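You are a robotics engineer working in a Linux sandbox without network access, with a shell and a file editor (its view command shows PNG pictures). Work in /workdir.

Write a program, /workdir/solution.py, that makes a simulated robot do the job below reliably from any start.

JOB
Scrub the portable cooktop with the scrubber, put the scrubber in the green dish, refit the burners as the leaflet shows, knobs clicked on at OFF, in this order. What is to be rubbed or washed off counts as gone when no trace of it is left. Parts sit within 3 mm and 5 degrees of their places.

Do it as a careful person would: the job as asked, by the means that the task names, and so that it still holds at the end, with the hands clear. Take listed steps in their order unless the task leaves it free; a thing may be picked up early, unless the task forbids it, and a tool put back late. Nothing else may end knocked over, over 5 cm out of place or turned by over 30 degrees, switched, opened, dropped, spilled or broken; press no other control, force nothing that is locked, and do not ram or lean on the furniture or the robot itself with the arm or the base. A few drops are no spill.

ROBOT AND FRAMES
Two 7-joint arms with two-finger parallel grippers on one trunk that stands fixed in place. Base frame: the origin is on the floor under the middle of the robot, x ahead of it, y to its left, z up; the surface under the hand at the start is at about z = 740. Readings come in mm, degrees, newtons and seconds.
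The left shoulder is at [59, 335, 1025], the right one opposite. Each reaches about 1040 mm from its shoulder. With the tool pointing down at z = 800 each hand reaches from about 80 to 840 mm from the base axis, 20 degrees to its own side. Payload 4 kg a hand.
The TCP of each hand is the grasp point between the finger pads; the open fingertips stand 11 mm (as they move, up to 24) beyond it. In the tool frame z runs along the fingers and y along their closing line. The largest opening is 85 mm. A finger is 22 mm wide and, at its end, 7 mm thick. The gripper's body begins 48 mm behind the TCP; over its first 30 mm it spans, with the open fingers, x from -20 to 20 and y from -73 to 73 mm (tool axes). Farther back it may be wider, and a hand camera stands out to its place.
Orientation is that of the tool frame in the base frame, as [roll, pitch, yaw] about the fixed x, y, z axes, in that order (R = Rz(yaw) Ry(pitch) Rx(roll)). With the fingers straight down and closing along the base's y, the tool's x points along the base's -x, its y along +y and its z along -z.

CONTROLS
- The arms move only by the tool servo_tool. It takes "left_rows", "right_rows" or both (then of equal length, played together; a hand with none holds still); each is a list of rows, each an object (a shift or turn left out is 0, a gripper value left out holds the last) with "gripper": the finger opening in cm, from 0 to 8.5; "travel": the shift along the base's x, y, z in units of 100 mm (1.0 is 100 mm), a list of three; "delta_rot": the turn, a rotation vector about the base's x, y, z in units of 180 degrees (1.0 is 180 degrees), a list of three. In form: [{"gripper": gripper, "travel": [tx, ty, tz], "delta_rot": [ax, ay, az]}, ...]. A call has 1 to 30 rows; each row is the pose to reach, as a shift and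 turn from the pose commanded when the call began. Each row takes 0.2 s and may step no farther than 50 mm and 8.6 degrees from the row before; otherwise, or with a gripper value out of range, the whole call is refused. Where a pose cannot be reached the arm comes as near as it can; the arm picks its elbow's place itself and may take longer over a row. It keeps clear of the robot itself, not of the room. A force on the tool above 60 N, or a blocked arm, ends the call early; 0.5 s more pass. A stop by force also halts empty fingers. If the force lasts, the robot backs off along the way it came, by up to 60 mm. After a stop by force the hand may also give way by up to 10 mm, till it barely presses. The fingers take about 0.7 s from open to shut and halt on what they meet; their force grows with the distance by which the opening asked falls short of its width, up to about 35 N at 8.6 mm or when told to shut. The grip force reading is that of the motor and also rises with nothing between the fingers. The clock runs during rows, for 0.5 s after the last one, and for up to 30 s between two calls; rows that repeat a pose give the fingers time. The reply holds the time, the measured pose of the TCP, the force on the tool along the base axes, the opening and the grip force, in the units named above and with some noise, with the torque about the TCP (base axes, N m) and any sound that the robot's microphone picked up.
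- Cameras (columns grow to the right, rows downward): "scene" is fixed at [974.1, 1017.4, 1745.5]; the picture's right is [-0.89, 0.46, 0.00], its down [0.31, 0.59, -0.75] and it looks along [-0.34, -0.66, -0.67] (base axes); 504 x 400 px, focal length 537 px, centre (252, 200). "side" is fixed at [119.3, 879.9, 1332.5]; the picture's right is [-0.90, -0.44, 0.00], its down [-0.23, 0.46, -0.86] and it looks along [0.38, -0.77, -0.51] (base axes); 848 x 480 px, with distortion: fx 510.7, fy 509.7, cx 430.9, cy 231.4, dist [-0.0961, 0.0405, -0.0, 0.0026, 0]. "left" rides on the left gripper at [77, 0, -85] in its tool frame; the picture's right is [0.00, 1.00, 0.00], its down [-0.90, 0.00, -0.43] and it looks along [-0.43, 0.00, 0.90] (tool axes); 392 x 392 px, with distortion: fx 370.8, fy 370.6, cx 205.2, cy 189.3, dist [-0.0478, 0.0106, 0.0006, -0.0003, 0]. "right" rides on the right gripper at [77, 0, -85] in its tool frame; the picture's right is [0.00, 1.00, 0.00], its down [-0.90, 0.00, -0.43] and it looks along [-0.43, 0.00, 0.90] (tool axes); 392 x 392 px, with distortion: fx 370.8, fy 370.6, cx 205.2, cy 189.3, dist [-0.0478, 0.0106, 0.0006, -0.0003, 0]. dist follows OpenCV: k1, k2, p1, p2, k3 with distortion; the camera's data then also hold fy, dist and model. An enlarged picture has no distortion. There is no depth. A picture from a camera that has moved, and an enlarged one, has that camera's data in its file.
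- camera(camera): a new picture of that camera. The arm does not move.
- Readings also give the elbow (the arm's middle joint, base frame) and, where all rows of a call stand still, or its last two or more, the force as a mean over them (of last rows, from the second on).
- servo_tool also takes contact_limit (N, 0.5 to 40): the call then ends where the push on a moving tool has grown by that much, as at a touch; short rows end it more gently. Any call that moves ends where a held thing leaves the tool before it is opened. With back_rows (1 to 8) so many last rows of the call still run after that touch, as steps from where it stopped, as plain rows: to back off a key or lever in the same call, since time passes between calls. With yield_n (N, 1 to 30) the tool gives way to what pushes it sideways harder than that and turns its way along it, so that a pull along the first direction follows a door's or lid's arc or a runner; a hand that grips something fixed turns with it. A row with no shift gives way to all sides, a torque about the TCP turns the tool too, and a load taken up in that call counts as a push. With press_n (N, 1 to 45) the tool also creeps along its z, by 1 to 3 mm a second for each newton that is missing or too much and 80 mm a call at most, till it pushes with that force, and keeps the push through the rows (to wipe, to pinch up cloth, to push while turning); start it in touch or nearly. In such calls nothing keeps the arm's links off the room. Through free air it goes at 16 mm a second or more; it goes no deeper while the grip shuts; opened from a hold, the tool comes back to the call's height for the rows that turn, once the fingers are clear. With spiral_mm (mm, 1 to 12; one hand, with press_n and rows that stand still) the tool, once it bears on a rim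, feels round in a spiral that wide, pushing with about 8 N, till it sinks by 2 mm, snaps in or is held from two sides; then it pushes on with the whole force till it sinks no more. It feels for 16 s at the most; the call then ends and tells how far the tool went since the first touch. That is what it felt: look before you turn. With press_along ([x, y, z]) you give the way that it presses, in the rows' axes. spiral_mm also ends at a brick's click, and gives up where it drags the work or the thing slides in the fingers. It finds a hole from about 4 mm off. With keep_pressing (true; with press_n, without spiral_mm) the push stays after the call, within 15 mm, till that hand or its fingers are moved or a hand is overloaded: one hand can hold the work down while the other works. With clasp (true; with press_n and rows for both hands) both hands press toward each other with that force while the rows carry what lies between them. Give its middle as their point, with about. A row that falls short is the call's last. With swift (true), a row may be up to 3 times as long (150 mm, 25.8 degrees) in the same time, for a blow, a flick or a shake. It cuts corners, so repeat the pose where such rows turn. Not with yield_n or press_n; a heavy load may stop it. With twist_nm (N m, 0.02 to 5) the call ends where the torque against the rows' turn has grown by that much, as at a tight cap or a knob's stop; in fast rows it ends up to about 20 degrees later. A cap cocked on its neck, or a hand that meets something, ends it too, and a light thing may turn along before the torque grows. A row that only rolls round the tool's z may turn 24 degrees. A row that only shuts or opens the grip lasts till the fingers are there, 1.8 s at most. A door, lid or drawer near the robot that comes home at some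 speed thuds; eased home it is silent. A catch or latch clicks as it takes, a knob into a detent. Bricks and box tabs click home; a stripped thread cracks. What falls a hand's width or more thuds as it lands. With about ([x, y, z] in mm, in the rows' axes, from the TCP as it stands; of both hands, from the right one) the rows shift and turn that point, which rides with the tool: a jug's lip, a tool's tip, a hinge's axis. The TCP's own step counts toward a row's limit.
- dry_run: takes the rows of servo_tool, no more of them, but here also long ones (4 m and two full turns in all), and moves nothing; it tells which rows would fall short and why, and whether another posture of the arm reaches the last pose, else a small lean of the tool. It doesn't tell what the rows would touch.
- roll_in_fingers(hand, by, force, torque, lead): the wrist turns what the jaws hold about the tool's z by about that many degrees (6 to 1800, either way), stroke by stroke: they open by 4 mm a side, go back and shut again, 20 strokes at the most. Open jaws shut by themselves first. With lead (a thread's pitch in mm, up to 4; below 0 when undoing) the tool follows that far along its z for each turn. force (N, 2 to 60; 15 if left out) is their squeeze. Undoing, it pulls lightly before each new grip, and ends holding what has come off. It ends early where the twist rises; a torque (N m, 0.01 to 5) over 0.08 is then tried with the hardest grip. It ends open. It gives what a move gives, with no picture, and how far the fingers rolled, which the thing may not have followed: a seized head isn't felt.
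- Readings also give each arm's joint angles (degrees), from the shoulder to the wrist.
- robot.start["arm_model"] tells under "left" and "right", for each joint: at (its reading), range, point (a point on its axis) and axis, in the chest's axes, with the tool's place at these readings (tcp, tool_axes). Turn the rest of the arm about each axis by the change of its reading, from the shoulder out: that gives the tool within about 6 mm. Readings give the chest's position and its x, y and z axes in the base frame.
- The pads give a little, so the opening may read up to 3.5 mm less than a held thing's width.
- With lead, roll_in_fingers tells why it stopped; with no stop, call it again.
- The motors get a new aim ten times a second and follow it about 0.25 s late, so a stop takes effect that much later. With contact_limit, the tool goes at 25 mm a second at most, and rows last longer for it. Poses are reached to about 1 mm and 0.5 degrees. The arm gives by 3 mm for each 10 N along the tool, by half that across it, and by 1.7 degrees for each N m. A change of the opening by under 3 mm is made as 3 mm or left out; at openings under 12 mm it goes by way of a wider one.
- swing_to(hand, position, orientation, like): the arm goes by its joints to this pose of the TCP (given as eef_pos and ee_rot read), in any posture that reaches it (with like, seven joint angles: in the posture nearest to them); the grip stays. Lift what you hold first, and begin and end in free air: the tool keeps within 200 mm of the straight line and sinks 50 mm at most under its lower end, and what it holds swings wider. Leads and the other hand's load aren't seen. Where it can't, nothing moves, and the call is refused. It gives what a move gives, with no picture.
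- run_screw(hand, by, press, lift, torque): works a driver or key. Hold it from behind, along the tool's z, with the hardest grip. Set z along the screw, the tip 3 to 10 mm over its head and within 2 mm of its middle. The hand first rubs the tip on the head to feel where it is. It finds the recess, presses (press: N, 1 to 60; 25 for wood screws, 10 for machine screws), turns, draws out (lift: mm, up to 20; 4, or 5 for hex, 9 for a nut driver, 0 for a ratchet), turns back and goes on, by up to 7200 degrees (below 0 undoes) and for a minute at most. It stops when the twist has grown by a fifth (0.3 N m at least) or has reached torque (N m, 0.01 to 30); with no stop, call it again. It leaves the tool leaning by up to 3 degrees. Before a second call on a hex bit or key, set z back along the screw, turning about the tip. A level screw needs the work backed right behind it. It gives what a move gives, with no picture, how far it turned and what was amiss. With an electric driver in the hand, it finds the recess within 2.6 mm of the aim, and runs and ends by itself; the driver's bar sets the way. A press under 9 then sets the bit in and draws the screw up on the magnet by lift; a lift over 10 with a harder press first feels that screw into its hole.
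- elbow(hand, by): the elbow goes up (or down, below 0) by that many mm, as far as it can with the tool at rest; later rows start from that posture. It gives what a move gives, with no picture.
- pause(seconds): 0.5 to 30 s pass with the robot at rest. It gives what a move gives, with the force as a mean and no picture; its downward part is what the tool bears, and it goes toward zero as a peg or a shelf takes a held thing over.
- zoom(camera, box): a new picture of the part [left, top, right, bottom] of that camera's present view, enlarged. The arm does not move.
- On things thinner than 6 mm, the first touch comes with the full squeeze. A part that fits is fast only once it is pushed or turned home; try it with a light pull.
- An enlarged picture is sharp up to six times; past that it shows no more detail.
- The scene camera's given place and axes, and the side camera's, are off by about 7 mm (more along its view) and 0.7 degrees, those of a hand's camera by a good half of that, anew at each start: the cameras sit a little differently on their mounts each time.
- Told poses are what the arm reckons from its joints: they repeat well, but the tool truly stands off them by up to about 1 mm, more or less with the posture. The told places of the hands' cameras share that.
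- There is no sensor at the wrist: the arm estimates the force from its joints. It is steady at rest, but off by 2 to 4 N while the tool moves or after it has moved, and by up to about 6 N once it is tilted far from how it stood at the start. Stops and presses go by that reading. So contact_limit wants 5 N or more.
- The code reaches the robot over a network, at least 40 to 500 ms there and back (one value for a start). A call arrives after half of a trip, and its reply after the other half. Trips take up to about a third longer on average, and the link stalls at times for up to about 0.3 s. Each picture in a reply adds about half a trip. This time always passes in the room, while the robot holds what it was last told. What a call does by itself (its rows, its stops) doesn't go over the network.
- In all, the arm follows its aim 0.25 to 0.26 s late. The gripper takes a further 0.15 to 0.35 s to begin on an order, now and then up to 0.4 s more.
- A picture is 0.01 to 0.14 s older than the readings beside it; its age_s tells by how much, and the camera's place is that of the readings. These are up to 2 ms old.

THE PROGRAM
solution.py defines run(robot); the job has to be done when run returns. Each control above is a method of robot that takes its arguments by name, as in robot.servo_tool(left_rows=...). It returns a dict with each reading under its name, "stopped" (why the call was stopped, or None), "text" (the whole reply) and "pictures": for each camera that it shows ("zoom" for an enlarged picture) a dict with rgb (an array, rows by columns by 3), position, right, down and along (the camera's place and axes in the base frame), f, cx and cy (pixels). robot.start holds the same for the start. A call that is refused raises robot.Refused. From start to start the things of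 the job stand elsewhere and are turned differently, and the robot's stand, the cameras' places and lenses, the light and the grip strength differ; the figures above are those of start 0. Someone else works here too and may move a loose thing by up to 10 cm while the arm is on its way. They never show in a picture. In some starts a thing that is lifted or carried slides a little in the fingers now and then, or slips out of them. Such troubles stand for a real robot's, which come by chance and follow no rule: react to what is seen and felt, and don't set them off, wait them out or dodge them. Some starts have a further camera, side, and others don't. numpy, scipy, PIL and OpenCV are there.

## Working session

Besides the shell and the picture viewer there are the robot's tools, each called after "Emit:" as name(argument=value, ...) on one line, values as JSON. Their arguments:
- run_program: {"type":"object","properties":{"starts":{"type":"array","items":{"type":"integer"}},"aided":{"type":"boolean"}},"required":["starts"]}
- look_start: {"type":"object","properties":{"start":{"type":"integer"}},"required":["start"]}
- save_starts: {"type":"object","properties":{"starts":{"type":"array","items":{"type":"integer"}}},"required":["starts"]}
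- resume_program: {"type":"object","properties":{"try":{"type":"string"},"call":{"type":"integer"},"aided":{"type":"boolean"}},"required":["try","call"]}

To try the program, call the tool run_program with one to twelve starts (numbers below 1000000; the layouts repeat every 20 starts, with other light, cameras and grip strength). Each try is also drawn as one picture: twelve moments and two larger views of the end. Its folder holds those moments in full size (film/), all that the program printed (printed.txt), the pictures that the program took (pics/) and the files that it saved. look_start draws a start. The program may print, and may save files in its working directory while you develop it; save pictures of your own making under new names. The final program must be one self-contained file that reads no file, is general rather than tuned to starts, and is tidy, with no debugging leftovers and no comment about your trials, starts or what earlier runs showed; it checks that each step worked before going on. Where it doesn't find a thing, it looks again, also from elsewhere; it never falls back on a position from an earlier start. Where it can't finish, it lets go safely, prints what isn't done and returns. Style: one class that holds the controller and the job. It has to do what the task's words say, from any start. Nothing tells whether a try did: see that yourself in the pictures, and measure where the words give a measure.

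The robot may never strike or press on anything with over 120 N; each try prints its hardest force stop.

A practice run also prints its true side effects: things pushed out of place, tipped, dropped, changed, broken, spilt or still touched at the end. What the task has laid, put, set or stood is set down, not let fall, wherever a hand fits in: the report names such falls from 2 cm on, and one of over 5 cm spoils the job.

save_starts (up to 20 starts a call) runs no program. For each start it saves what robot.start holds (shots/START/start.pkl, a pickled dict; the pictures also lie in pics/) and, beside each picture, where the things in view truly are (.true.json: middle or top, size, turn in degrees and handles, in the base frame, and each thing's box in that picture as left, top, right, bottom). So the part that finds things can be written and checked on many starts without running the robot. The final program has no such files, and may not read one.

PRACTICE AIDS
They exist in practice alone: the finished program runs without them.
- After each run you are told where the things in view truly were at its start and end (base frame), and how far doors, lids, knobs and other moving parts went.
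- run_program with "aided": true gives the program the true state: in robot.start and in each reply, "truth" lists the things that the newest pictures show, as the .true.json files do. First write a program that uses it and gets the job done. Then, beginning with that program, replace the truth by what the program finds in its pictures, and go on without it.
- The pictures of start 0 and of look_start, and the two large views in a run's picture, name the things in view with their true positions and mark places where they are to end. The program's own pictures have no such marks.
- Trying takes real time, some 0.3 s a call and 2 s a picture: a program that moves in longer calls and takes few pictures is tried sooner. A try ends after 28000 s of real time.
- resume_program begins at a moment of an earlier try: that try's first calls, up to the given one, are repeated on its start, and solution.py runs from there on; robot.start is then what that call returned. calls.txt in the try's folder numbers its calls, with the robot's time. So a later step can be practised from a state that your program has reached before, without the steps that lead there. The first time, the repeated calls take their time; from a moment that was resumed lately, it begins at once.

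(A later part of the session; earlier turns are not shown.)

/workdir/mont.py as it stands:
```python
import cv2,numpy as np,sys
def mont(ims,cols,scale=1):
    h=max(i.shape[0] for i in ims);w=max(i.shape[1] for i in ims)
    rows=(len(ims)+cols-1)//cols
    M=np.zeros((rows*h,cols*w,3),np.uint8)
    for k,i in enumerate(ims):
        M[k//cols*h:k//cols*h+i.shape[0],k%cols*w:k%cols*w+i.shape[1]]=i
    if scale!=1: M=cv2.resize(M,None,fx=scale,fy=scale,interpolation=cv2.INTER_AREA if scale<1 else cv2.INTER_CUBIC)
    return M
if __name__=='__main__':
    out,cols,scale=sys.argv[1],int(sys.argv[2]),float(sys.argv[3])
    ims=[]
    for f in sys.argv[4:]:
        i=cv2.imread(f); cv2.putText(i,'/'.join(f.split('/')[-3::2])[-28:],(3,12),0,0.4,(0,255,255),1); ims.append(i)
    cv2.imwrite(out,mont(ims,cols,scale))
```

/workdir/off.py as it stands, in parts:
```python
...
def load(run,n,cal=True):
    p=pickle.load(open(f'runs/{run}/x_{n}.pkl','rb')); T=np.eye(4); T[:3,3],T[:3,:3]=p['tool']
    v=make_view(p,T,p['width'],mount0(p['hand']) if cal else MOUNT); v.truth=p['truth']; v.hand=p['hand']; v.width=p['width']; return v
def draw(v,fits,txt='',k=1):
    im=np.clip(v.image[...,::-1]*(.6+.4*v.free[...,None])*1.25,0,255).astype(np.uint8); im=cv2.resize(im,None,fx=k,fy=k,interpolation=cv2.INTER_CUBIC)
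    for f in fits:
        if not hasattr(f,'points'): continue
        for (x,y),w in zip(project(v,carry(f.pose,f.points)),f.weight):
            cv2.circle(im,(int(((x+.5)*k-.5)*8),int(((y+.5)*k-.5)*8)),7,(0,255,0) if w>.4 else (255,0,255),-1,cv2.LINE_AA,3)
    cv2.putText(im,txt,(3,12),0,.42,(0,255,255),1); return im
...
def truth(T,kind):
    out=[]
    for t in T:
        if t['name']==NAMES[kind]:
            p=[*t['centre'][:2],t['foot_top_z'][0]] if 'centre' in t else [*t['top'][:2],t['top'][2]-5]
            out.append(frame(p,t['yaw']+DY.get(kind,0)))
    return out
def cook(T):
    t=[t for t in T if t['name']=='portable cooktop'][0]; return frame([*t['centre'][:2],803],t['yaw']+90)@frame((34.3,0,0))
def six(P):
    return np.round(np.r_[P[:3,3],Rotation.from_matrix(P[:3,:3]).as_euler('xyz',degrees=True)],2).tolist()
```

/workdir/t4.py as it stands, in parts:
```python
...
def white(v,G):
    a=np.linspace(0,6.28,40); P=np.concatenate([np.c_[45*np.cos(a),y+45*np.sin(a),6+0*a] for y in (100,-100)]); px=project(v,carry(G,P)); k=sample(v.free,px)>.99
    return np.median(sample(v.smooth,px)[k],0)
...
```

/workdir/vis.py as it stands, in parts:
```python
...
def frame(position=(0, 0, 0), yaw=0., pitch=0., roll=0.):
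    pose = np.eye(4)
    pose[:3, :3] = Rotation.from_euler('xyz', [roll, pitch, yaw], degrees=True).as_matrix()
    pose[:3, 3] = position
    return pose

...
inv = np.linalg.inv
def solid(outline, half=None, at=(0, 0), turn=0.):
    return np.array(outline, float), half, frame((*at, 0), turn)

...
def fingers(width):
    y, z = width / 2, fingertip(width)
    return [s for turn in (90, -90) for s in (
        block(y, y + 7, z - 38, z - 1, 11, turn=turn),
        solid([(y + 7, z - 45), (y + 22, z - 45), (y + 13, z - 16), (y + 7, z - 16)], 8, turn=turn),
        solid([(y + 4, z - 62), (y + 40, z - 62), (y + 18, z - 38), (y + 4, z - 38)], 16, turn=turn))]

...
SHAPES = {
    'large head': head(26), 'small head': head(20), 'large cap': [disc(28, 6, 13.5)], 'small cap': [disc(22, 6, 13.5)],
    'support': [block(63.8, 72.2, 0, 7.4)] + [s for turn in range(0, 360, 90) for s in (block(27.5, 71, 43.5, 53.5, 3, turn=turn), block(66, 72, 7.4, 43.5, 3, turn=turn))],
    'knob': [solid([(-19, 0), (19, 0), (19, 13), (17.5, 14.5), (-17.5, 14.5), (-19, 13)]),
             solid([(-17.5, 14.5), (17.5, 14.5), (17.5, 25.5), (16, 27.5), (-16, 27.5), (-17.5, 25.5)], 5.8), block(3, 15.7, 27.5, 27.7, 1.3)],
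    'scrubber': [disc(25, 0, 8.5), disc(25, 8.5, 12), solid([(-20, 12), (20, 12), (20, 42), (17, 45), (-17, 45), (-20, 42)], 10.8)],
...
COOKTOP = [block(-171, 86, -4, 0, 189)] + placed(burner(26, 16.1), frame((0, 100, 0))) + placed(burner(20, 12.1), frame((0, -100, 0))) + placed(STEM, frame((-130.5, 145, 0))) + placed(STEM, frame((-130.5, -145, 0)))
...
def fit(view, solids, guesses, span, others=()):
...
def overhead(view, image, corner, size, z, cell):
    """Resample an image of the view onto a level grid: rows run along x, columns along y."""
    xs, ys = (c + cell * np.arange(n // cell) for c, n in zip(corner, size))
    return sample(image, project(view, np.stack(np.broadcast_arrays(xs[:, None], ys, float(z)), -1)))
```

View /workdir/v/a.png

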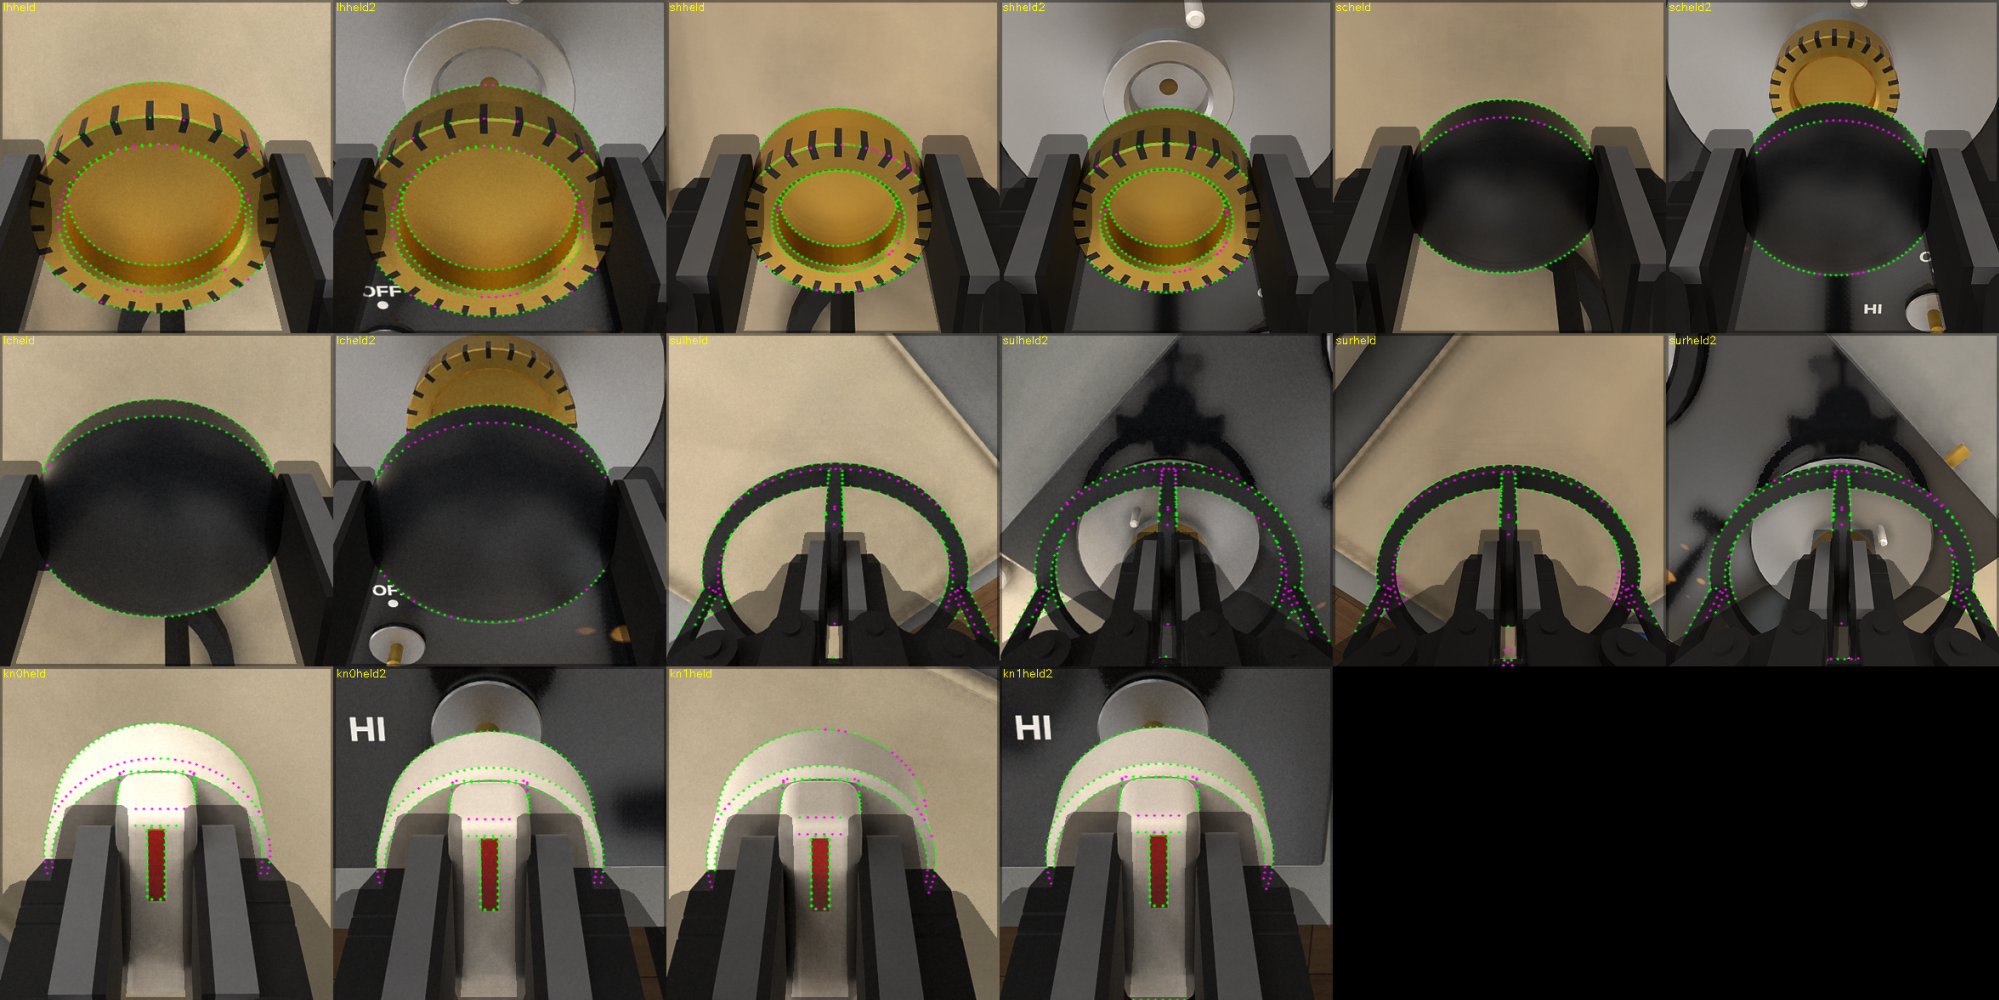

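```bash
cd /workdir && python - <<'E'
s=open('vis.py').read()
s=s.replace("(y + 7, z - 16)], 8, turn","(y + 7, z - 16)], 13, turn")
s+='''
CELL = 2.
CORNER, EXTENT = np.array([100., -750.]), np.array([900., 1650.])
LEAFLET = [solid([(-96, 0), (96, 0), (0, 265)], 210)]

def ring(inner, outer, size):
    """Weights that average a grid over a ring, and the directions across the ring."""
    x, y = np.mgrid[-size:size + 1, -size:size + 1].astype(np.float32) * CELL
    r = np.hypot(x, y) + 1e-6
    weights = np.clip(np.minimum(r - inner, outer - r) / CELL + .5, 0, 1)
    return weights / weights.sum(), (y * y - x * x) / r ** 2, 2 * x * y / r ** 2

def ring_mean(grid, inner, outer):
    return cv2.filter2D(grid, -1, ring(inner, outer, int(outer / CELL) + 1)[0])

def roundness(image, radius):
    gy, gx = np.gradient(cv2.GaussianBlur(image, (0, 0), .7), axis=(0, 1))
    energy = (gx * gx + gy * gy).mean(2) + 2.5 ** 2
    weights, cos2, sin2 = ring(radius - 2.5, radius + 2.5, int(radius / CELL) + 3)
    return (cv2.filter2D((gx * gx - gy * gy).mean(2) / energy, -1, weights * cos2)
            + cv2.filter2D(2 * (gx * gy).mean(2) / energy, -1, weights * sin2))

def peaks(score, floor, apart, count):
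    score, found = score.copy(), []
    while len(found) < count and score.max() > floor:
        row, column = np.unravel_index(score.argmax(), score.shape)
        found.append((CORNER + CELL * np.array([row, column]), score[row, column]))
        cv2.circle(score, (int(column), int(row)), int(apart / CELL), 0, -1)
    return found

def tones(view, white):
    r, g, b = np.log(view.smooth * white.mean() / white + 4).astype(np.float32).transpose(2, 0, 1)
    return Record(light=b - np.percentile(b[view.free > 0], 70), warm=r - b, green=g - (r + b) / 2)

def ramp(value, low, high):
    return np.clip((value - low) / (high - low), 0, 1)

def likeness(t):
    return {
        'gold': ramp(t.warm, .5, .8) * ramp(t.green, .1, .2),
        'black': ramp(t.light, -.4, -.8) * ramp(abs(t.warm), .5, .3),
        'green': ramp(t.green, .12, .22) * ramp(t.warm, .5, .3),
        'blue': ramp(t.warm, -.3, -.6),
        'white': ramp(t.light, -.4, .6) * 4 * ramp(abs(t.warm), .6, .4),
    }
KINDS = {'large head': ('gold', -9, 26, 17), 'small head': ('gold', -9, 20, 17), 'large cap': ('black', -9, 28, 11), 'small cap': ('black', -9, 22, 11),
         'support': ('black', 64, 72, 4), 'knob': ('white', -9, 19, 11), 'scrubber': ('blue', -9, 25, 14), 'dish': ('green', -9, 42, 12)}
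PERIOD = {'support': 90, 'knob': 360, 'scrubber': 180}

def spot(view, white, kind, level):
    colour, inner, outer, height = KINDS[kind]
    free = overhead(view, view.free, CORNER, EXTENT, level + height, CELL)
    alike = overhead(view, likeness(tones(view, white))[colour] * view.free, CORNER, EXTENT, level + height, CELL)
    def share(a, b):
        return ring_mean(alike, a, b) / np.maximum(ring_mean(free, a, b), .6)
    around = share(outer + 4, outer + 10)
    if inner > 0:
        around = np.maximum(around, share(inner - 10, inner - 4))
    contrast = np.clip(share(inner, outer - 2) - around, 0, 1)
    return contrast * np.clip(roundness(overhead(view, view.smooth, CORNER, EXTENT, level + height, CELL), outer), 0, 1)

def find_cooktop(view):
    image = overhead(view, view.smooth, CORNER, EXTENT, 808, CELL)
    grey = np.log(image.mean(2) + 4)
    score = np.clip(ring_mean(grey, 30, 58) - ring_mean(grey, 67, 80), 0, .5) * roundness(image, 62) * 2
    dishes = peaks(score, .1, 60, 5)
    guesses = [frame((*(a + b) / 2, 803), np.degrees(np.arctan2(*(a - b)[::-1])) - 90) for (a, _), (b, _) in itertools.permutations(dishes, 2) if abs(np.linalg.norm(a - b) - 200) < 14]
    fits = [fit(view, COOKTOP, [g], (5, 5, 16, 0, 0, 2)) for g in guesses]
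    return sorted(fits, key=lambda f: -f.support), dishes
'''
open('vis.py','w').write(s)
E
cat > t6.py <<'E'
from off import *
from t4 import white
import glob
ims=[]
for d in sorted(glob.glob('runs/008*')):
    R=d[5:]; T=pickle.load(open(d+'/x_truth.pkl','rb')); G=cook(T); out=[]
    for n in ('mid','far'):
        v=load(R,n,False); t=time.time(); fs,ds=find_cooktop(v); print(R[-2:],n,[round(float(s),2) for _,s in ds],[(np.round(six(inv(G)@f.pose))[[0,1,2,5]].tolist(),round(float(f.support),2)) for f in fs],round(time.time()-t,2))
    L=[t for t in T if 'leaflet' in t['name'] or 'instruct' in t['name']]
    for n,m in (('left','mid'),('right','right')):
        v=load(R,n,False); w=white(load(R,m,False),G); out=[]; t=time.time()
        for kind in KINDS:
            tr=truth(T,kind); o=[]
            for p,s in peaks(spot(v,w,kind,742),.08,30,4):
                e=min([np.linalg.norm(p-P[:2,3]) for P in tr]+[999]); o.append(('%.2f'%s)+('' if e<12 else '!'))
            if o: out.append(kind+' '+' '.join(o))
        print('    ',' | '.join(out),round(time.time()-t,2))
print([t['name'] for t in T])
E
python t6.py
```

```text
21 mid [0.96, 0.96, 0.29, 0.27, 0.25] [([-3.0, -3.0, -2.0, 0.0], 0.88), ([-2.0, -2.0, -1.0, -180.0], 0.47), ([97.0, -111.0, 5.0, -96.0], 0.46), ([93.0, 70.0, -6.0, 74.0], 0.45), ([96.0, -113.0, 4.0, 83.0], 0.4), ([93.0, 70.0, -1.0, -106.0], 0.39)] 0.32
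21 far [0.97, 0.96, 0.48, 0.4, 0.31] [([-3.0, -2.0, -1.0, 0.0], 0.86), ([-4.0, -2.0, -4.0, -180.0], 0.46)] 0.16
     large head 0.82 | small head 0.71! | large cap 0.92 0.21! 0.13! 0.13! | small cap 0.27! 0.17! 0.16! 0.14! | support 0.68 | knob 0.90 0.81 0.42! 0.34! 0.99
     large head 0.43! | small head 0.82 | large cap 0.61! 0.13! 0.11! 0.08! | small cap 0.96 0.17! 0.15! 0.14! | support 0.69 | knob 0.50! 0.48! 0.43! 0.36! | scrubber 0.88 | dish 0.70 0.98
23 mid [0.98, 0.72, 0.47, 0.39, 0.3] [([-1.0, 2.0, 3.0, -1.0], 0.88), ([-1.0, 2.0, 4.0, 179.0], 0.49), ([-61.0, -181.0, 8.0, 145.0], 0.44), ([-60.0, -182.0, 5.0, -34.0], 0.31)] 0.22
23 far [0.98, 0.97, 0.37, 0.36, 0.33] [([-1.0, 2.0, 3.0, -1.0], 0.87), ([-2.0, 2.0, 4.0, 179.0], 0.62)] 0.15
     large head 0.83 | small head 0.68! | large cap 0.95 0.15! 0.13! 0.10! | small cap 0.26! 0.23! 0.13! 0.11! | support 0.77 | knob 0.73 0.66 0.37! 0.33! 0.97
     large head 0.46! | small head 0.81 | large cap 0.63! 0.29! 0.10! 0.09! | small cap 0.95 0.19! 0.17! 0.16! | support 0.74 | knob 0.48! 0.45! 0.42! 0.38! | scrubber 0.74 | dish 0.76 0.96
25 mid [0.96, 0.96, 0.34, 0.31, 0.27] [([2.0, -3.0, 0.0, -0.0], 0.87), ([1.0, -3.0, -1.0, -180.0], 0.48), ([74.0, -172.0, 14.0, -134.0], 0.41), ([75.0, -173.0, 6.0, 46.0], 0.4)] 0.22
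25 far [0.98, 0.97, 0.3, 0.3, 0.27] [([1.0, -3.0, 2.0, -0.0], 0.88), ([1.0, -3.0, 2.0, 180.0], 0.46)] 0.15
     large head 0.83 | small head 0.71! | large cap 0.95 0.22! 0.14! 0.13! | small cap 0.28! 0.16! 0.13! 0.12! | support 0.75 | knob 0.55 0.41 0.39! 0.38! 0.97
     large head 0.41! | small head 0.77 | large cap 0.60! 0.17! 0.15! 0.13! | small cap 0.90 0.22! 0.18! 0.14! | support 0.72 | knob 0.50! 0.39! 0.35! 0.34! | scrubber 0.65 | dish 0.71 0.95
26 mid [0.94, 0.93, 0.35, 0.26, 0.22] [([-3.0, 5.0, -4.0, -0.0], 0.84), ([-3.0, 5.0, -5.0, 180.0], 0.41), ([83.0, -142.0, 5.0, -120.0], 0.32), ([79.0, -144.0, 7.0, 59.0], 0.24)] 0.2
26 far [0.97, 0.96, 0.42, 0.35, 0.33] [([-3.0, 6.0, -2.0, -0.0], 0.85), ([-3.0, 6.0, -3.0, -180.0], 0.45)] 0.14
     large head 0.80 | small head 0.71! | large cap 0.95 0.22! 0.17! 0.17! | small cap 0.29! 0.17! 0.17! 0.15! | support 0.74 | knob 0.86 0.74 0.51! 0.48! 0.91
     large head 0.44! | small head 0.81 | large cap 0.61! 0.17! 0.15! 0.12! | small cap 0.95 0.20! 0.13! 0.12! | support 0.68 | knob 0.44! 0.41! 0.33! 0.32! | scrubber 0.78 | dish 0.72 0.92
27 mid [0.94, 0.92, 0.42, 0.29, 0.26] [([-4.0, -1.0, -6.0, 1.0], 0.89), ([-4.0, -1.0, -7.0, -179.0], 0.46)] 0.15
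27 far [0.94, 0.94, 0.39, 0.36, 0.33] [([-3.0, -2.0, -4.0, 0.0], 0.88), ([-4.0, -2.0, -6.0, -180.0], 0.46)] 0.14
     large head 0.81 | small head 0.69! | large cap 0.94 0.21! 0.15! 0.14! | small cap 0.27! 0.17! 0.15! 0.12! | support 0.72 | knob 0.86 0.58 0.44! 0.35! 0.91
     large head 0.43! | small head 0.76 | large cap 0.60! 0.18! 0.13! 0.11! | small cap 0.91 0.15! 0.15! 0.11! | support 0.76 | knob 0.47! 0.41! 0.37! 0.37! | scrubber 0.72 | dish 0.66 0.94
28 mid [0.97, 0.96, 0.38, 0.34, 0.31] [([-3.0, 1.0, 3.0, 0.0], 0.88), ([-2.0, 1.0, 2.0, -180.0], 0.47), ([-41.0, 274.0, 8.0, -91.0], 0.33), ([-39.0, 272.0, -16.0, 87.0], 0.21)] 0.19
28 far [0.98, 0.97, 0.41, 0.35, 0.34] [([-2.0, 0.0, 5.0, -0.0], 0.88), ([-3.0, 1.0, 5.0, -180.0], 0.44)] 0.15
     large head 0.80 | small head 0.64! | large cap 0.96 0.20! 0.15! 0.15! | small cap 0.28! 0.16! 0.16! 0.14! | support 0.72 | knob 0.79 0.74 0.47! 0.43! 0.92
     large head 0.41! | small head 0.77 | large cap 0.57! 0.16! 0.15! 0.11! | small cap 0.93 0.17! 0.16! 0.15! | support 0.72 | knob 0.48! 0.40! 0.35! 0.32! | scrubber 0.84 | dish 0.68 0.97
29 mid [0.98, 0.98, 0.37, 0.32, 0.29] [([-1.0, 4.0, 7.0, 0.0], 0.86), ([-1.0, 4.0, 8.0, -180.0], 0.44), ([75.0, -166.0, 16.0, 47.0], 0.33), ([73.0, -165.0, 16.0, -134.0], 0.33)] 0.22
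29 far [0.98, 0.97, 0.37, 0.36, 0.32] [([-2.0, 3.0, 9.0, 0.0], 0.86), ([-2.0, 3.0, 9.0, -180.0], 0.44)] 0.15
     large head 0.85 | small head 0.73! | large cap 0.96 0.23! 0.17! 0.15! | small cap 0.30! 0.16! 0.16! 0.15! | support 0.69 | knob 0.68 0.45! 0.42! 0.40 0.93
     large head 0.45! | small head 0.79 | large cap 0.63! 0.16! 0.12! 0.11! | small cap 0.91 0.16! 0.14! 0.10! | support 0.75 | knob 0.48! 0.41! 0.40! 0.34! | scrubber 0.80 | dish 0.73 0.09! 0.98
31 mid [0.97, 0.96, 0.53, 0.35, 0.35] [([1.0, 5.0, -0.0, 0.0], 0.89), ([1.0, 5.0, -0.0, -180.0], 0.48)] 0.15
31 far [0.97, 0.94, 0.38, 0.37, 0.31] [([2.0, 4.0, -2.0, 0.0], 0.88), ([2.0, 4.0, -2.0, -180.0], 0.48)] 0.15
     large head 0.84 | small head 0.72! | large cap 0.93 0.22! 0.15! 0.13! | small cap 0.27! 0.15! 0.14! 0.14! | support 0.70 | knob 0.71 0.71 0.33! 0.32! 0.94
     large head 0.43! | small head 0.78 | large cap 0.62! 0.15! 0.15! 0.14! | small cap 0.91 0.18! 0.14! 0.10! | support 0.69 | knob 0.46! 0.46! 0.43! 0.39! | scrubber 0.66 | dish 0.68 0.96
34 mid [0.98, 0.97, 0.4, 0.37, 0.37] [([3.0, 3.0, 2.0, 0.0], 0.88), ([3.0, 3.0, 3.0, -180.0], 0.45)] 0.16
34 far [0.98, 0.96, 0.38, 0.3, 0.29] [([3.0, 2.0, 1.0, 0.0], 0.87), ([3.0, 2.0, 2.0, -180.0], 0.46)] 0.15
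     large head 0.85 | small head 0.73! | large cap 0.95 0.21! 0.18! 0.12! | small cap 0.28! 0.18! 0.15! 0.15! | support 0.75 | knob 0.76 0.73 0.45! 0.35! 1.0
     large head 0.42! | small head 0.77 | large cap 0.61! 0.12! 0.10! 0.09! | small cap 0.91 0.17! 0.09! 0.09! | support 0.72 | knob 0.51! 0.34! 0.32! 0.31! | scrubber 0.71 | dish 0.72 1.01
35 mid [0.93, 0.6, 0.37, 0.3, 0.29] [([3.0, 1.0, -7.0, -1.0], 0.86), ([3.0, 0.0, -2.0, 179.0], 0.45)] 0.15
35 far [0.92, 0.92, 0.39, 0.32, 0.31] [([3.0, 2.0, -7.0, -1.0], 0.88), ([3.0, 2.0, -6.0, 179.0], 0.46)] 0.16
     large head 0.80 | small head 0.72! | large cap 0.96 0.24! 0.13! 0.11! | small cap 0.29! 0.16! 0.14! 0.13! | support 0.75 | knob 0.79 0.78 0.50! 0.46! 1.02
     large head 0.40! | small head 0.81 | large cap 0.60! 0.10! | small cap 0.90 0.09! 0.09! 0.08! | support 0.80 | knob 0.46! 0.39! 0.39! 0.38! | scrubber 0.52 | dish 0.71 1.06
36 mid [0.97, 0.96, 0.38, 0.33, 0.28] [([1.0, 10.0, 0.0, 0.0], 0.9), ([1.0, 10.0, -0.0, 180.0], 0.51), ([101.0, 99.0, 11.0, 85.0], 0.46), ([101.0, 100.0, 5.0, -95.0], 0.46)] 0.24
36 far [0.98, 0.94, 0.4, 0.36, 0.33] [([0.0, 10.0, 1.0, 0.0], 0.88), ([0.0, 10.0, 1.0, 180.0], 0.46)] 0.17
     large head 0.84 | small head 0.71! | large cap 0.97 0.21! 0.17! 0.15! | small cap 0.29! 0.22! 0.21! 0.16! | support 0.75 | knob 0.70 0.59! 0.44! 0.44! 1.03
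     large head 0.45! | small head 0.81 | large cap 0.65! 0.12! 0.11! 0.11! | small cap 0.91 0.25! 0.17! 0.12! | support 0.64 | knob 0.47! 0.45! 0.38! 0.38! | scrubber 0.83 | dish 0.72 1.03
37 mid [0.98, 0.96, 0.5, 0.46, 0.3] [([-1.0, -1.0, 5.0, -0.0], 0.84), ([-1.0, -1.0, 5.0, 180.0], 0.48), ([-255.0, 223.0, 1.0, -52.0], 0.2), ([-254.0, 224.0, 5.0, 126.0], 0.18)] 0.22
37 far [0.99, 0.98, 0.44, 0.36, 0.3] [([-2.0, -1.0, 5.0, -0.0], 0.87), ([-2.0, -1.0, 5.0, 180.0], 0.5)] 0.16
     large head 0.84 | small head 0.72! | large cap 0.96 0.20! 0.16! 0.13! | small cap 0.27! 0.21! 0.14! 0.14! | support 0.70 | knob 0.80 0.76 0.35! 0.35! 0.98
     large head 0.42! | small head 0.79 | large cap 0.59! 0.16! 0.11! 0.10! | small cap 0.95 0.16! 0.16! 0.14! | support 0.75 | knob 0.48! 0.47! 0.42! 0.36! | scrubber 0.86 | dish 0.70 1.0
['scrubber', 'portable cooktop', 'green dish', 'large burner head', 'large burner cap', 'pan support', 'small burner head', 'small burner cap', 'pan support', 'burner knob', 'burner knob', 'scrubber tray', 'green dish']
```

```bash
cd /workdir && python - <<'E'
s=open('vis.py').read()
a=s.index('def ring('); b=s.index('def peaks')
s=s[:a]+'''def roundness(grid, radius):
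    """For each cell, how much of the circle about it lies on a slope that falls outwards (-1 to 1)."""
    slope = np.gradient(cv2.GaussianBlur(grid, (0, 0), .7))
    steep = np.sqrt(slope[0] ** 2 + slope[1] ** 2 + .06 ** 2)
    size = int(radius / CELL) + 2
    offsets = np.mgrid[-size:size + 1, -size:size + 1].astype(np.float32) * CELL
    r = np.hypot(*offsets) + 1e-6
    weights = np.clip(1 - abs(r - radius) / CELL, 0, 1)
    return -sum(cv2.filter2D(s / steep, -1, o / r * weights / weights.sum()) for s, o in zip(slope, offsets))

'''+s[b:]
a=s.index('def spot('); b=s.index('def find_cooktop')
s=s[:a]+'''def spot(view, white, kind, level):
    colour, inner, outer, height = KINDS[kind]
    grid = overhead(view, likeness(tones(view, white))[colour].astype(np.float32), CORNER, EXTENT, level + height, CELL)
    score = roundness(grid, outer)
    return (score - roundness(grid, inner)) / 2 if inner > 0 else score

def identify(view, kind, xy, level, slack=6):
    period = PERIOD.get(kind, 0)
    return fit(view, SHAPES[kind], [frame((*xy, level), yaw) for yaw in range(0, period or 1, 30)], (slack, slack, 0, 0, 0, 15 * bool(period)))

'''+s[b:]
s=s.replace('''    grey = np.log(image.mean(2) + 4)
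    score = np.clip(ring_mean(grey, 30, 58) - ring_mean(grey, 67, 80), 0, .5) * roundness(image, 62) * 2
''','''    score = roundness(np.log(image.mean(2) + 4), 62)
''').replace("peaks(score, .1, 60, 5)","peaks(score, .3, 60, 4)").replace("ramp(t.light, -.4, .6) * 4 * ramp(abs(t.warm), .6, .4)","ramp(t.light, -.6, .9) * 2.5")
open('vis.py','w').write(s)
E
cat > t6.py <<'E'
from off import *
from t4 import white
import glob
ims=[]
for d in sorted(glob.glob('runs/008*')):
    R=d[5:]; T=pickle.load(open(d+'/x_truth.pkl','rb')); G=cook(T); out=[]
    for n in ('mid',):
        v=load(R,n,False); t=time.time(); fs,ds=find_cooktop(v); print(R[-2:],n,[round(float(s),2) for _,s in ds],[round(float(f.support),2) for f in fs])
    for n,m in (('left','mid'),('right','right')):
        v=load(R,n,False); w=white(load(R,m,False),G); out=[]; t=time.time()
        for kind in KINDS:
            tr=truth(T,kind); o=[]
            for p,s in peaks(spot(v,w,kind,742),.4,30,4):
                e=min([np.linalg.norm(p-P[:2,3]) for P in tr]+[999]); f=identify(v,kind,p,742); o.append(('%.2f/%.2f'%(s,f.support))+('' if e<14 else '!'))
            if o: out.append(kind+' '+' '.join(o))
        print('    ',' | '.join(out),round(time.time()-t,2))
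E
python t6.py
```

```text
21 mid [0.98, 0.98, 0.48, 0.41] [0.88, 0.47]
     large head 0.98/0.87 | small head 0.52/0.74! | large cap 0.96/0.96 0.46/0.40! 0.45/0.85! 0.44/0.00! | small cap 0.62/0.60! 0.52/0.25! 0.50/0.00! 0.49/0.00! | support 0.75/0.80 | knob 0.93/0.88 0.92/0.81 0.66/0.41! 0.62/0.00! 0.74
     small head 0.97/0.83 | large cap 0.47/0.50! 0.45/0.78! 0.44/0.00! 0.43/0.00! | small cap 0.98/0.97 0.54/0.57! 0.53/0.38! 0.50/0.25! | support 0.78/0.78 | knob 0.77/0.50! 0.76/0.00! 0.68/0.37! 0.64/0.37! | scrubber 0.98/0.84 | dish 0.97/0.76 0.81
23 mid [0.98, 0.76, 0.39, 0.36] [0.88, 0.49, 0.44, 0.32]
     large head 0.97/0.89 | small head 0.51/0.81! | large cap 0.97/0.97 0.43/0.43! 0.43/0.37! 0.43/0.37! | small cap 0.56/0.43! 0.48/0.46! 0.46/0.23! 0.45/0.42! | support 0.84/0.86 | knob 0.88/0.84 0.86/0.82 0.59/0.34! 0.55/0.27! 0.88
     small head 0.97/0.85 | large cap 0.57/0.67! 0.47/0.52! 0.45/0.40! 0.45/0.00! | small cap 0.98/0.97 0.60/0.42! 0.54/0.52! 0.54/0.40! | support 0.85/0.83 | knob 0.69/0.39! 0.67/0.52! 0.63/0.36! 0.61/0.51! | scrubber 0.96/0.76 | dish 0.91/0.74 0.92
25 mid [0.98, 0.98, 0.48, 0.42] [0.87, 0.48, 0.42, 0.36]
     large head 0.98/0.89 | small head 0.51/0.79! | large cap 0.98/0.97 0.49/0.38! 0.46/0.35! 0.43/0.46! | small cap 0.52/0.41! 0.50/0.52! 0.48/0.24! 0.47/0.29! | support 0.84/0.88 | knob 0.77/0.81 0.62/0.72 0.59/0.52! 0.59/0.36! 0.81
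     small head 0.97/0.84 | large cap 0.48/0.65! 0.47/0.48! 0.47/0.40! 0.46/0.51! | small cap 0.96/0.93 0.64/0.55! 0.55/0.42! 0.51/0.52! | support 0.78/0.74 | knob 0.74/0.54! 0.66/0.32! 0.62/0.39! 0.62/0.00! | scrubber 0.94/0.70 | dish 0.96/0.70 0.82
26 mid [0.98, 0.97, 0.44, 0.41] [0.84, 0.41]
     large head 0.97/0.85 | small head 0.52/0.72! | large cap 0.98/0.93 0.56/0.00! 0.56/0.46! 0.53/0.33! | small cap 0.63/0.40! 0.56/0.48! 0.52/0.63! 0.50/0.19! | support 0.81/0.79 | knob 0.96/0.85 0.90/0.81 0.68/0.34! 0.65/0.22! 0.82
     small head 0.98/0.84 | large cap 0.51/0.73! 0.48/0.34! 0.48/0.45! 0.44/0.48! | small cap 0.98/0.96 0.55/0.29! 0.54/0.28! 0.52/0.30! | support 0.80/0.79 | knob 0.68/0.51! 0.63/0.36! 0.62/0.33! 0.62/0.37! | scrubber 0.98/0.67 | dish 0.93/0.63 0.87
27 mid [0.98, 0.97, 0.41, 0.37] [0.89, 0.46, 0.41, 0.38]
     large head 0.97/0.89 | small head 0.52/0.75! | large cap 0.98/0.97 0.47/0.37! 0.45/0.88! 0.43/0.00! | small cap 0.63/0.58! 0.50/0.52! 0.47/0.52! 0.45/0.35! | support 0.77/0.81 | knob 0.95/0.83 0.81/0.80 0.63/0.43! 0.60/0.33! 0.86
     small head 0.97/0.80 | large cap 0.50/0.60! 0.49/0.66! 0.48/0.39! 0.47/0.73! | small cap 0.96/0.91 0.59/0.38! 0.51/0.48! 0.49/0.39! | support 0.82/0.73 | knob 0.70/0.00! 0.64/0.35! 0.62/0.28! 0.61/0.25! | scrubber 0.96/0.62 | dish 0.96/0.57 0.8
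28 mid [0.98, 0.98, 0.47, 0.41] [0.88, 0.47]
     large head 0.98/0.85 | small head 0.50/0.73! | large cap 0.98/0.97 0.45/0.33! 0.43/0.38! 0.42/0.00! | small cap 0.49/0.28! 0.48/0.50! 0.47/0.56! 0.47/0.25! | support 0.81/0.82 | knob 0.93/0.83 0.91/0.82 0.62/0.29! 0.61/0.40! 0.85
     small head 0.97/0.80 | large cap 0.48/0.42! 0.47/0.41! 0.44/0.00! 0.43/0.00! | small cap 0.98/0.94 0.56/0.36! 0.52/0.56! 0.48/0.00! | support 0.79/0.72 | knob 0.85/0.52! 0.66/0.30! 0.65/0.00! 0.63/0.57! | scrubber 0.94/0.75 | dish 0.96/0.64 0.85
29 mid [0.98, 0.97, 0.4, 0.4] [0.86, 0.44]
     large head 0.97/0.86 | small head 0.54/0.79! | large cap 0.98/0.97 0.62/0.40! 0.53/0.00! 0.49/0.35! | small cap 0.50/0.29! 0.49/0.37! 0.47/0.22! 0.46/0.39! | support 0.83/0.83 | knob 0.87/0.72 0.71/0.35! 0.60/0.41! 0.59/0.35! 0.9
     small head 0.98/0.84 | large cap 0.50/0.41! 0.48/0.48! 0.47/0.58! 0.46/0.37! | small cap 0.97/0.95 0.51/0.42! 0.49/0.28! 0.48/0.64! | support 0.79/0.80 | knob 0.75/0.52! 0.67/0.00! 0.64/0.31! 0.61/0.30! | scrubber 0.97/0.75 | dish 0.94/0.72 0.91
31 mid [0.98, 0.98, 0.4, 0.37] [0.89, 0.48]
     large head 0.98/0.90 | small head 0.52/0.78! | large cap 0.98/0.97 0.53/0.00! 0.47/0.36! 0.46/0.32! | small cap 0.53/0.28! 0.51/0.01! 0.48/0.42! 0.45/0.00! | support 0.76/0.82 | knob 0.87/0.86 0.79/0.82 0.62/0.44! 0.59/0.31! 0.99
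     small head 0.98/0.83 | large cap 0.60/0.37! 0.57/0.31! 0.54/0.43! 0.53/0.00! | small cap 0.97/0.94 0.55/0.51! 0.52/0.43! 0.51/0.30! | support 0.86/0.79 | knob 0.69/0.47! 0.65/0.62! 0.64/0.35! 0.62/0.47! | scrubber 0.97/0.68 | dish 0.93/0.69 0.92
34 mid [0.98, 0.98, 0.5, 0.42] [0.88, 0.45]
     large head 0.97/0.89 | small head 0.52/0.80! | large cap 0.98/0.97 0.45/0.35! 0.44/0.00! 0.44/0.35! | small cap 0.65/0.62! 0.51/0.26! 0.47/0.50! 0.47/0.00! | support 0.82/0.86 | knob 0.91/0.82 0.84/0.78 0.61/0.32! 0.58/0.32! 0.96
     small head 0.97/0.81 | large cap 0.48/0.56! 0.47/0.59! 0.47/0.81! 0.46/0.00! | small cap 0.97/0.95 0.51/0.00! 0.48/0.75! 0.47/0.44! | support 0.80/0.76 | knob 0.78/0.55! 0.68/0.00! 0.67/0.33! 0.63/0.30! | scrubber 0.96/0.73 | dish 0.95/0.71 0.93
35 mid [0.97, 0.72, 0.41, 0.37] [0.86, 0.47, 0.45, 0.41]
     large head 0.96/0.89 | small head 0.53/0.76! | large cap 0.98/0.96 0.50/0.36! 0.48/0.61! 0.44/0.00! | small cap 0.54/0.68! 0.50/0.40! 0.48/0.03! 0.45/0.44! | support 0.83/0.81 | knob 0.94/0.85 0.91/0.81 0.71/0.47! 0.68/0.41! 0.95
     small head 0.96/0.84 | large cap 0.57/0.88! 0.46/0.54! 0.46/0.00! 0.46/0.43! | small cap 0.96/0.92 0.52/0.45! 0.52/0.00! 0.45/0.00! | support 0.89/0.82 | knob 0.78/0.48! 0.64/0.32! 0.62/0.35! 0.60/0.29! | scrubber 0.86/0.70 | dish 0.95/0.65 1.0
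36 mid [0.98, 0.98, 0.42, 0.41] [0.9, 0.51, 0.45, 0.43, 0.41, 0.24]
     large head 0.98/0.89 | small head 0.52/0.82! | large cap 0.98/0.98 0.47/0.41! 0.45/0.36! 0.44/0.39! | small cap 0.63/0.68! 0.54/0.65! 0.51/0.47! 0.49/0.37! | support 0.82/0.83 | knob 0.89/0.85 0.71/0.43! 0.69/0.42! 0.67/0.00! 0.84
     small head 0.97/0.84 | large cap 0.50/0.60! 0.45/0.06! 0.45/0.00! 0.44/0.35! | small cap 0.97/0.96 0.59/0.69! 0.57/0.51! 0.48/0.28! | support 0.79/0.78 | knob 0.83/0.59! 0.72/0.40! 0.61/0.29! 0.61/0.36! | scrubber 0.98/0.74 | dish 0.93/0.73 0.98
37 mid [0.98, 0.97, 0.42, 0.36] [0.84, 0.48]
     large head 0.98/0.87 | small head 0.52/0.82! | large cap 0.97/0.97 0.47/0.22! 0.44/0.35! 0.43/0.00! | small cap 0.62/0.68! 0.59/0.30! 0.48/0.20! 0.46/0.37! | support 0.76/0.80 | knob 0.90/0.84 0.85/0.80 0.61/0.36! 0.59/0.30! 0.99
     small head 0.97/0.82 | large cap 0.51/0.09! 0.46/0.00! 0.44/0.63! 0.43/0.33! | small cap 0.98/0.95 0.57/0.00! 0.56/0.38! 0.54/0.53! | support 0.81/0.77 | knob 0.84/0.55! 0.73/0.40! 0.71/0.53! 0.70/0.00! | scrubber 0.95/0.76 | dish 0.96/0.66 0.89
```

```bash
cd /workdir && cat > t7.py <<'E'
from off import *
import glob,json
def leaf_truth(i):
    for f in glob.glob(f'shots/{i%20}/pics/*.true.json'):
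        for t in json.load(open(f))['things']:
            if t.get('size',[0])[0]>400: return t
ims=[]
for d in sorted(glob.glob('runs/008*')):
    R=d[5:]; T=pickle.load(open(d+'/x_truth.pkl','rb')); G=cook(T); L=leaf_truth(int(R[-2:]))
    v=load(R,'far',False); t=time.time(); c=(G@frame((-34.3,0,0)))[:2,3]
    f=fit(v,LEAFLET,[frame((c[0]+330,c[1],740))],(90,120,0,0,0,25))
    print(R[-2:],L and (L['name'],L['centre'],L['yaw']),six(f.pose),round(f.support,2),round(time.time()-t,2)); ims.append(draw(v,[f],R))
cv2.imwrite('v/a.png',mont(ims,4))
E
python t7.py
```

```text
21 ('portable cooktop leaflet', [755.0, 74.0, 873.0], -92.0) [755.54, 73.27, 740.0, 0.0, 0.0, -2.67] 0.29 0.2
23 ('portable cooktop leaflet', [754.0, 45.0, 873.0], -101.0) [757.18, 41.22, 740.0, 0.0, 0.0, -11.63] 0.65 0.16
25 None [779.01, 111.01, 740.0, 0.0, 0.0, 2.48] 0.47 0.16
26 ('portable cooktop leaflet', [794.0, 117.0, 873.0], -101.0) [795.77, 124.89, 740.0, 0.0, 0.0, -9.45] 0.49 0.16
27 None [865.34, 111.65, 740.0, 0.0, 0.0, -3.53] 0.65 0.16
28 ('portable cooktop leaflet', [810.0, 26.0, 873.0], -93.0) [813.4, 24.67, 740.0, 0.0, 0.0, -1.07] 0.51 0.16
29 ('portable cooktop leaflet', [783.0, 151.0, 873.0], -107.0) [783.69, 154.78, 740.0, 0.0, 0.0, -17.14] 0.62 0.16
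31 ('portable cooktop leaflet', [778.0, 118.0, 873.0], -81.0) [783.12, 125.13, 740.0, 0.0, 0.0, 7.9] 0.42 0.16
34 ('portable cooktop leaflet', [726.0, 118.0, 873.0], -81.0) [727.07, 138.65, 740.0, 0.0, 0.0, 9.26] 0.75 0.17
35 ('portable cooktop leaflet', [748.0, -76.0, 873.0], -79.0) [752.67, -78.31, 740.0, 0.0, 0.0, 11.05] 0.65 0.16
36 ('portable cooktop leaflet', [733.0, 149.0, 873.0], -84.0) [737.85, 163.11, 740.0, 0.0, 0.0, 7.18] 0.49 0.16
37 None [844.39, 7.63, 740.0, 0.0, 0.0, 4.0] 0.45 0.16
```

View /workdir/v/a.png

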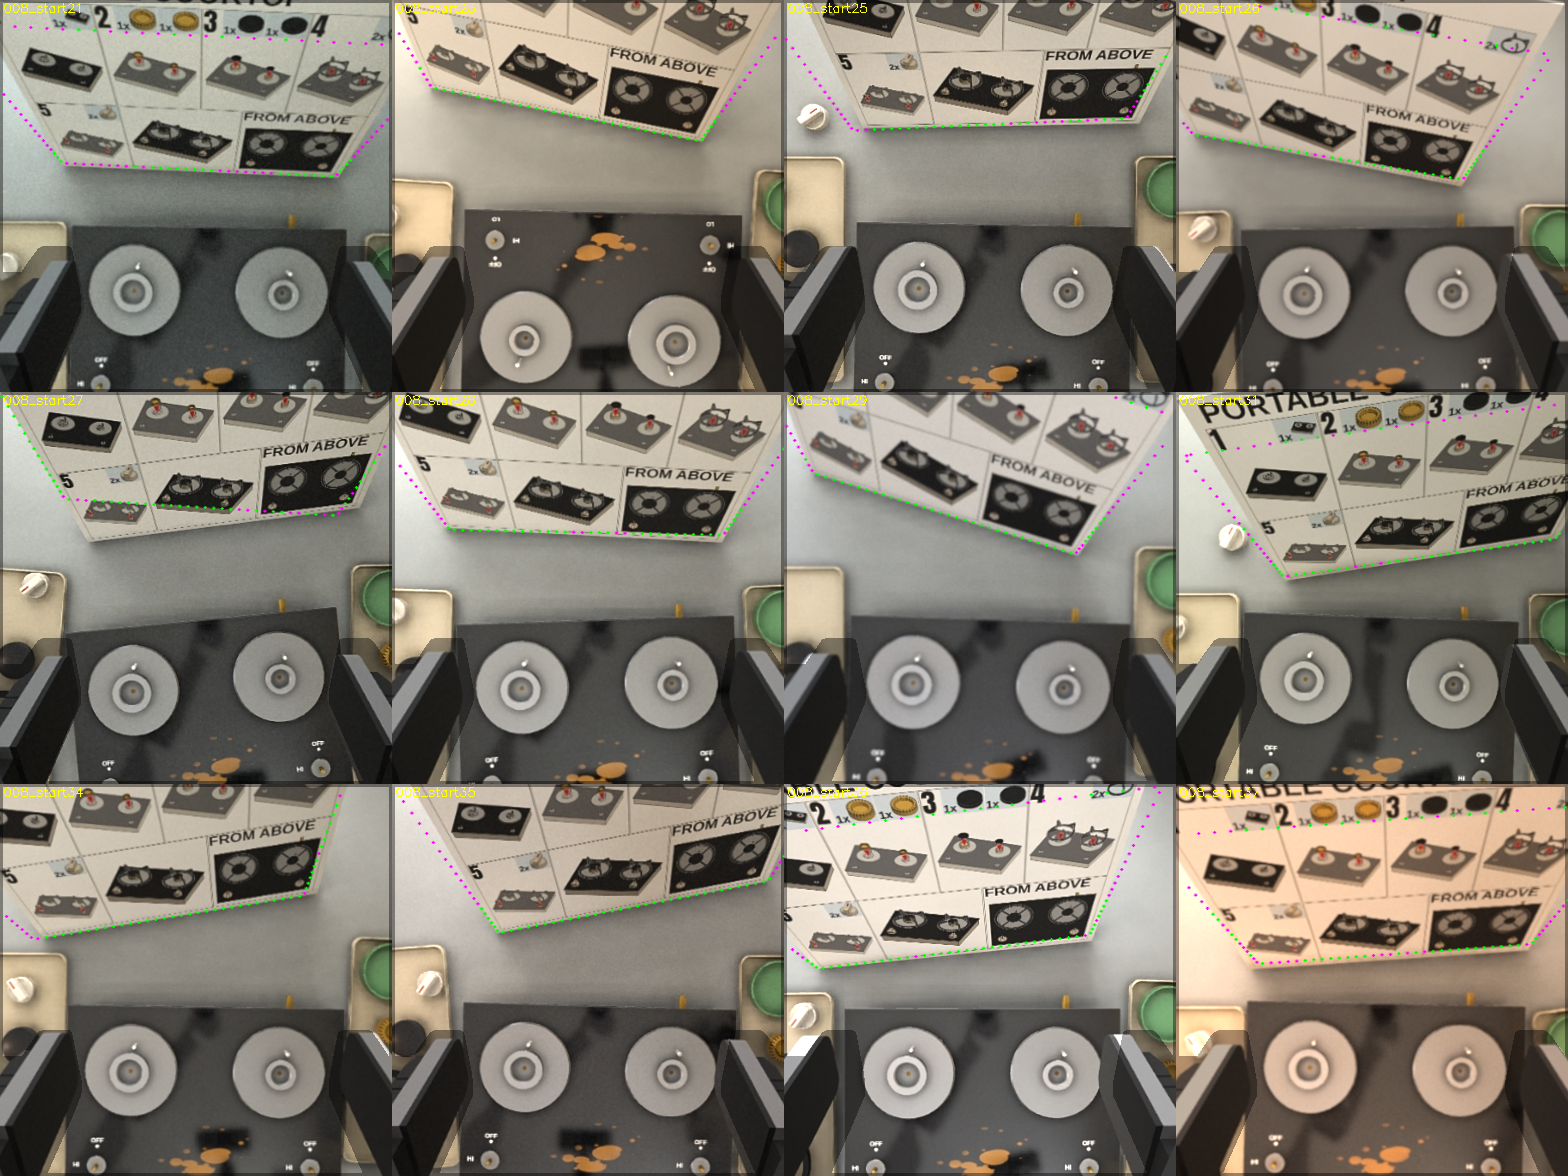

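```bash
cd /workdir && cat >> t7.py <<'E'
print()
V=[]
for d in sorted(glob.glob('runs/008*')):
    R=d[5:]; T=pickle.load(open(d+'/x_truth.pkl','rb')); G=cook(T); V.append((load(R,'far',False),(G@frame((-34.3,0,0)))[:2,3],leaf_truth(int(R[-2:])),R))
for xr in (20,40,50,60,70,80,95):
    S=[solid([(-96,0),(96,0),(xr,265)],210)]
    print(xr,np.mean([fit(v,S,[frame((*L['centre'][:2],740),L['yaw']+90)],(8,8,8,0,0,1.5)).support for v,c,L,R in V if L]))
for xr in (60,):
    S=[solid([(-96,0),(96,0),(xr,265)],210)]; ims=[]
    for v,c,L,R in V:
        f=fit(v,S,[frame((c[0]+330,c[1],740))],(90,120,0,0,0,25)); print(R,L and (L['centre'],L['yaw']+90),six(f.pose),round(f.support,2)); ims.append(draw(v,[f],R))
cv2.imwrite('v/a.png',mont(ims,4))
E
python t7.py | tail -20
```

```text
20 0.6994815873862738
40 0.7579006288463935
50 0.7862861881430969
60 0.7763800235418752
70 0.7551489333265851
80 0.7412910086011798
95 0.7445266312069652
008_start21 ([755.0, 74.0, 873.0], -2.0) [751.92, 71.06, 740.0, 0.0, 0.0, -2.33] 0.75
008_start23 ([754.0, 45.0, 873.0], -11.0) [756.49, 38.38, 740.0, 0.0, 0.0, -11.64] 0.82
008_start25 None [776.55, 91.93, 740.0, 0.0, 0.0, 0.97] 0.75
008_start26 ([794.0, 117.0, 873.0], -11.0) [792.02, 129.17, 740.0, 0.0, 0.0, -11.16] 0.64
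008_start27 None [841.57, 96.9, 740.0, 0.0, 0.0, 8.77] 0.69
008_start28 ([810.0, 26.0, 873.0], -3.0) [808.81, 23.44, 740.0, 0.0, 0.0, -2.97] 0.8
008_start29 ([783.0, 151.0, 873.0], -17.0) [781.99, 149.5, 740.0, 0.0, 0.0, -17.34] 0.8
008_start31 ([778.0, 118.0, 873.0], 9.0) [781.69, 117.76, 740.0, 0.0, 0.0, 8.98] 0.8
008_start34 ([726.0, 118.0, 873.0], 9.0) [729.47, 123.9, 740.0, 0.0, 0.0, 9.24] 0.8
008_start35 ([748.0, -76.0, 873.0], 11.0) [751.65, -74.2, 740.0, 0.0, 0.0, 11.1] 0.81
008_start36 ([733.0, 149.0, 873.0], 6.0) [733.09, 163.72, 740.0, 0.0, 0.0, 5.86] 0.85
008_start37 None [835.24, 19.76, 740.0, 0.0, 0.0, 3.82] 0.77
```

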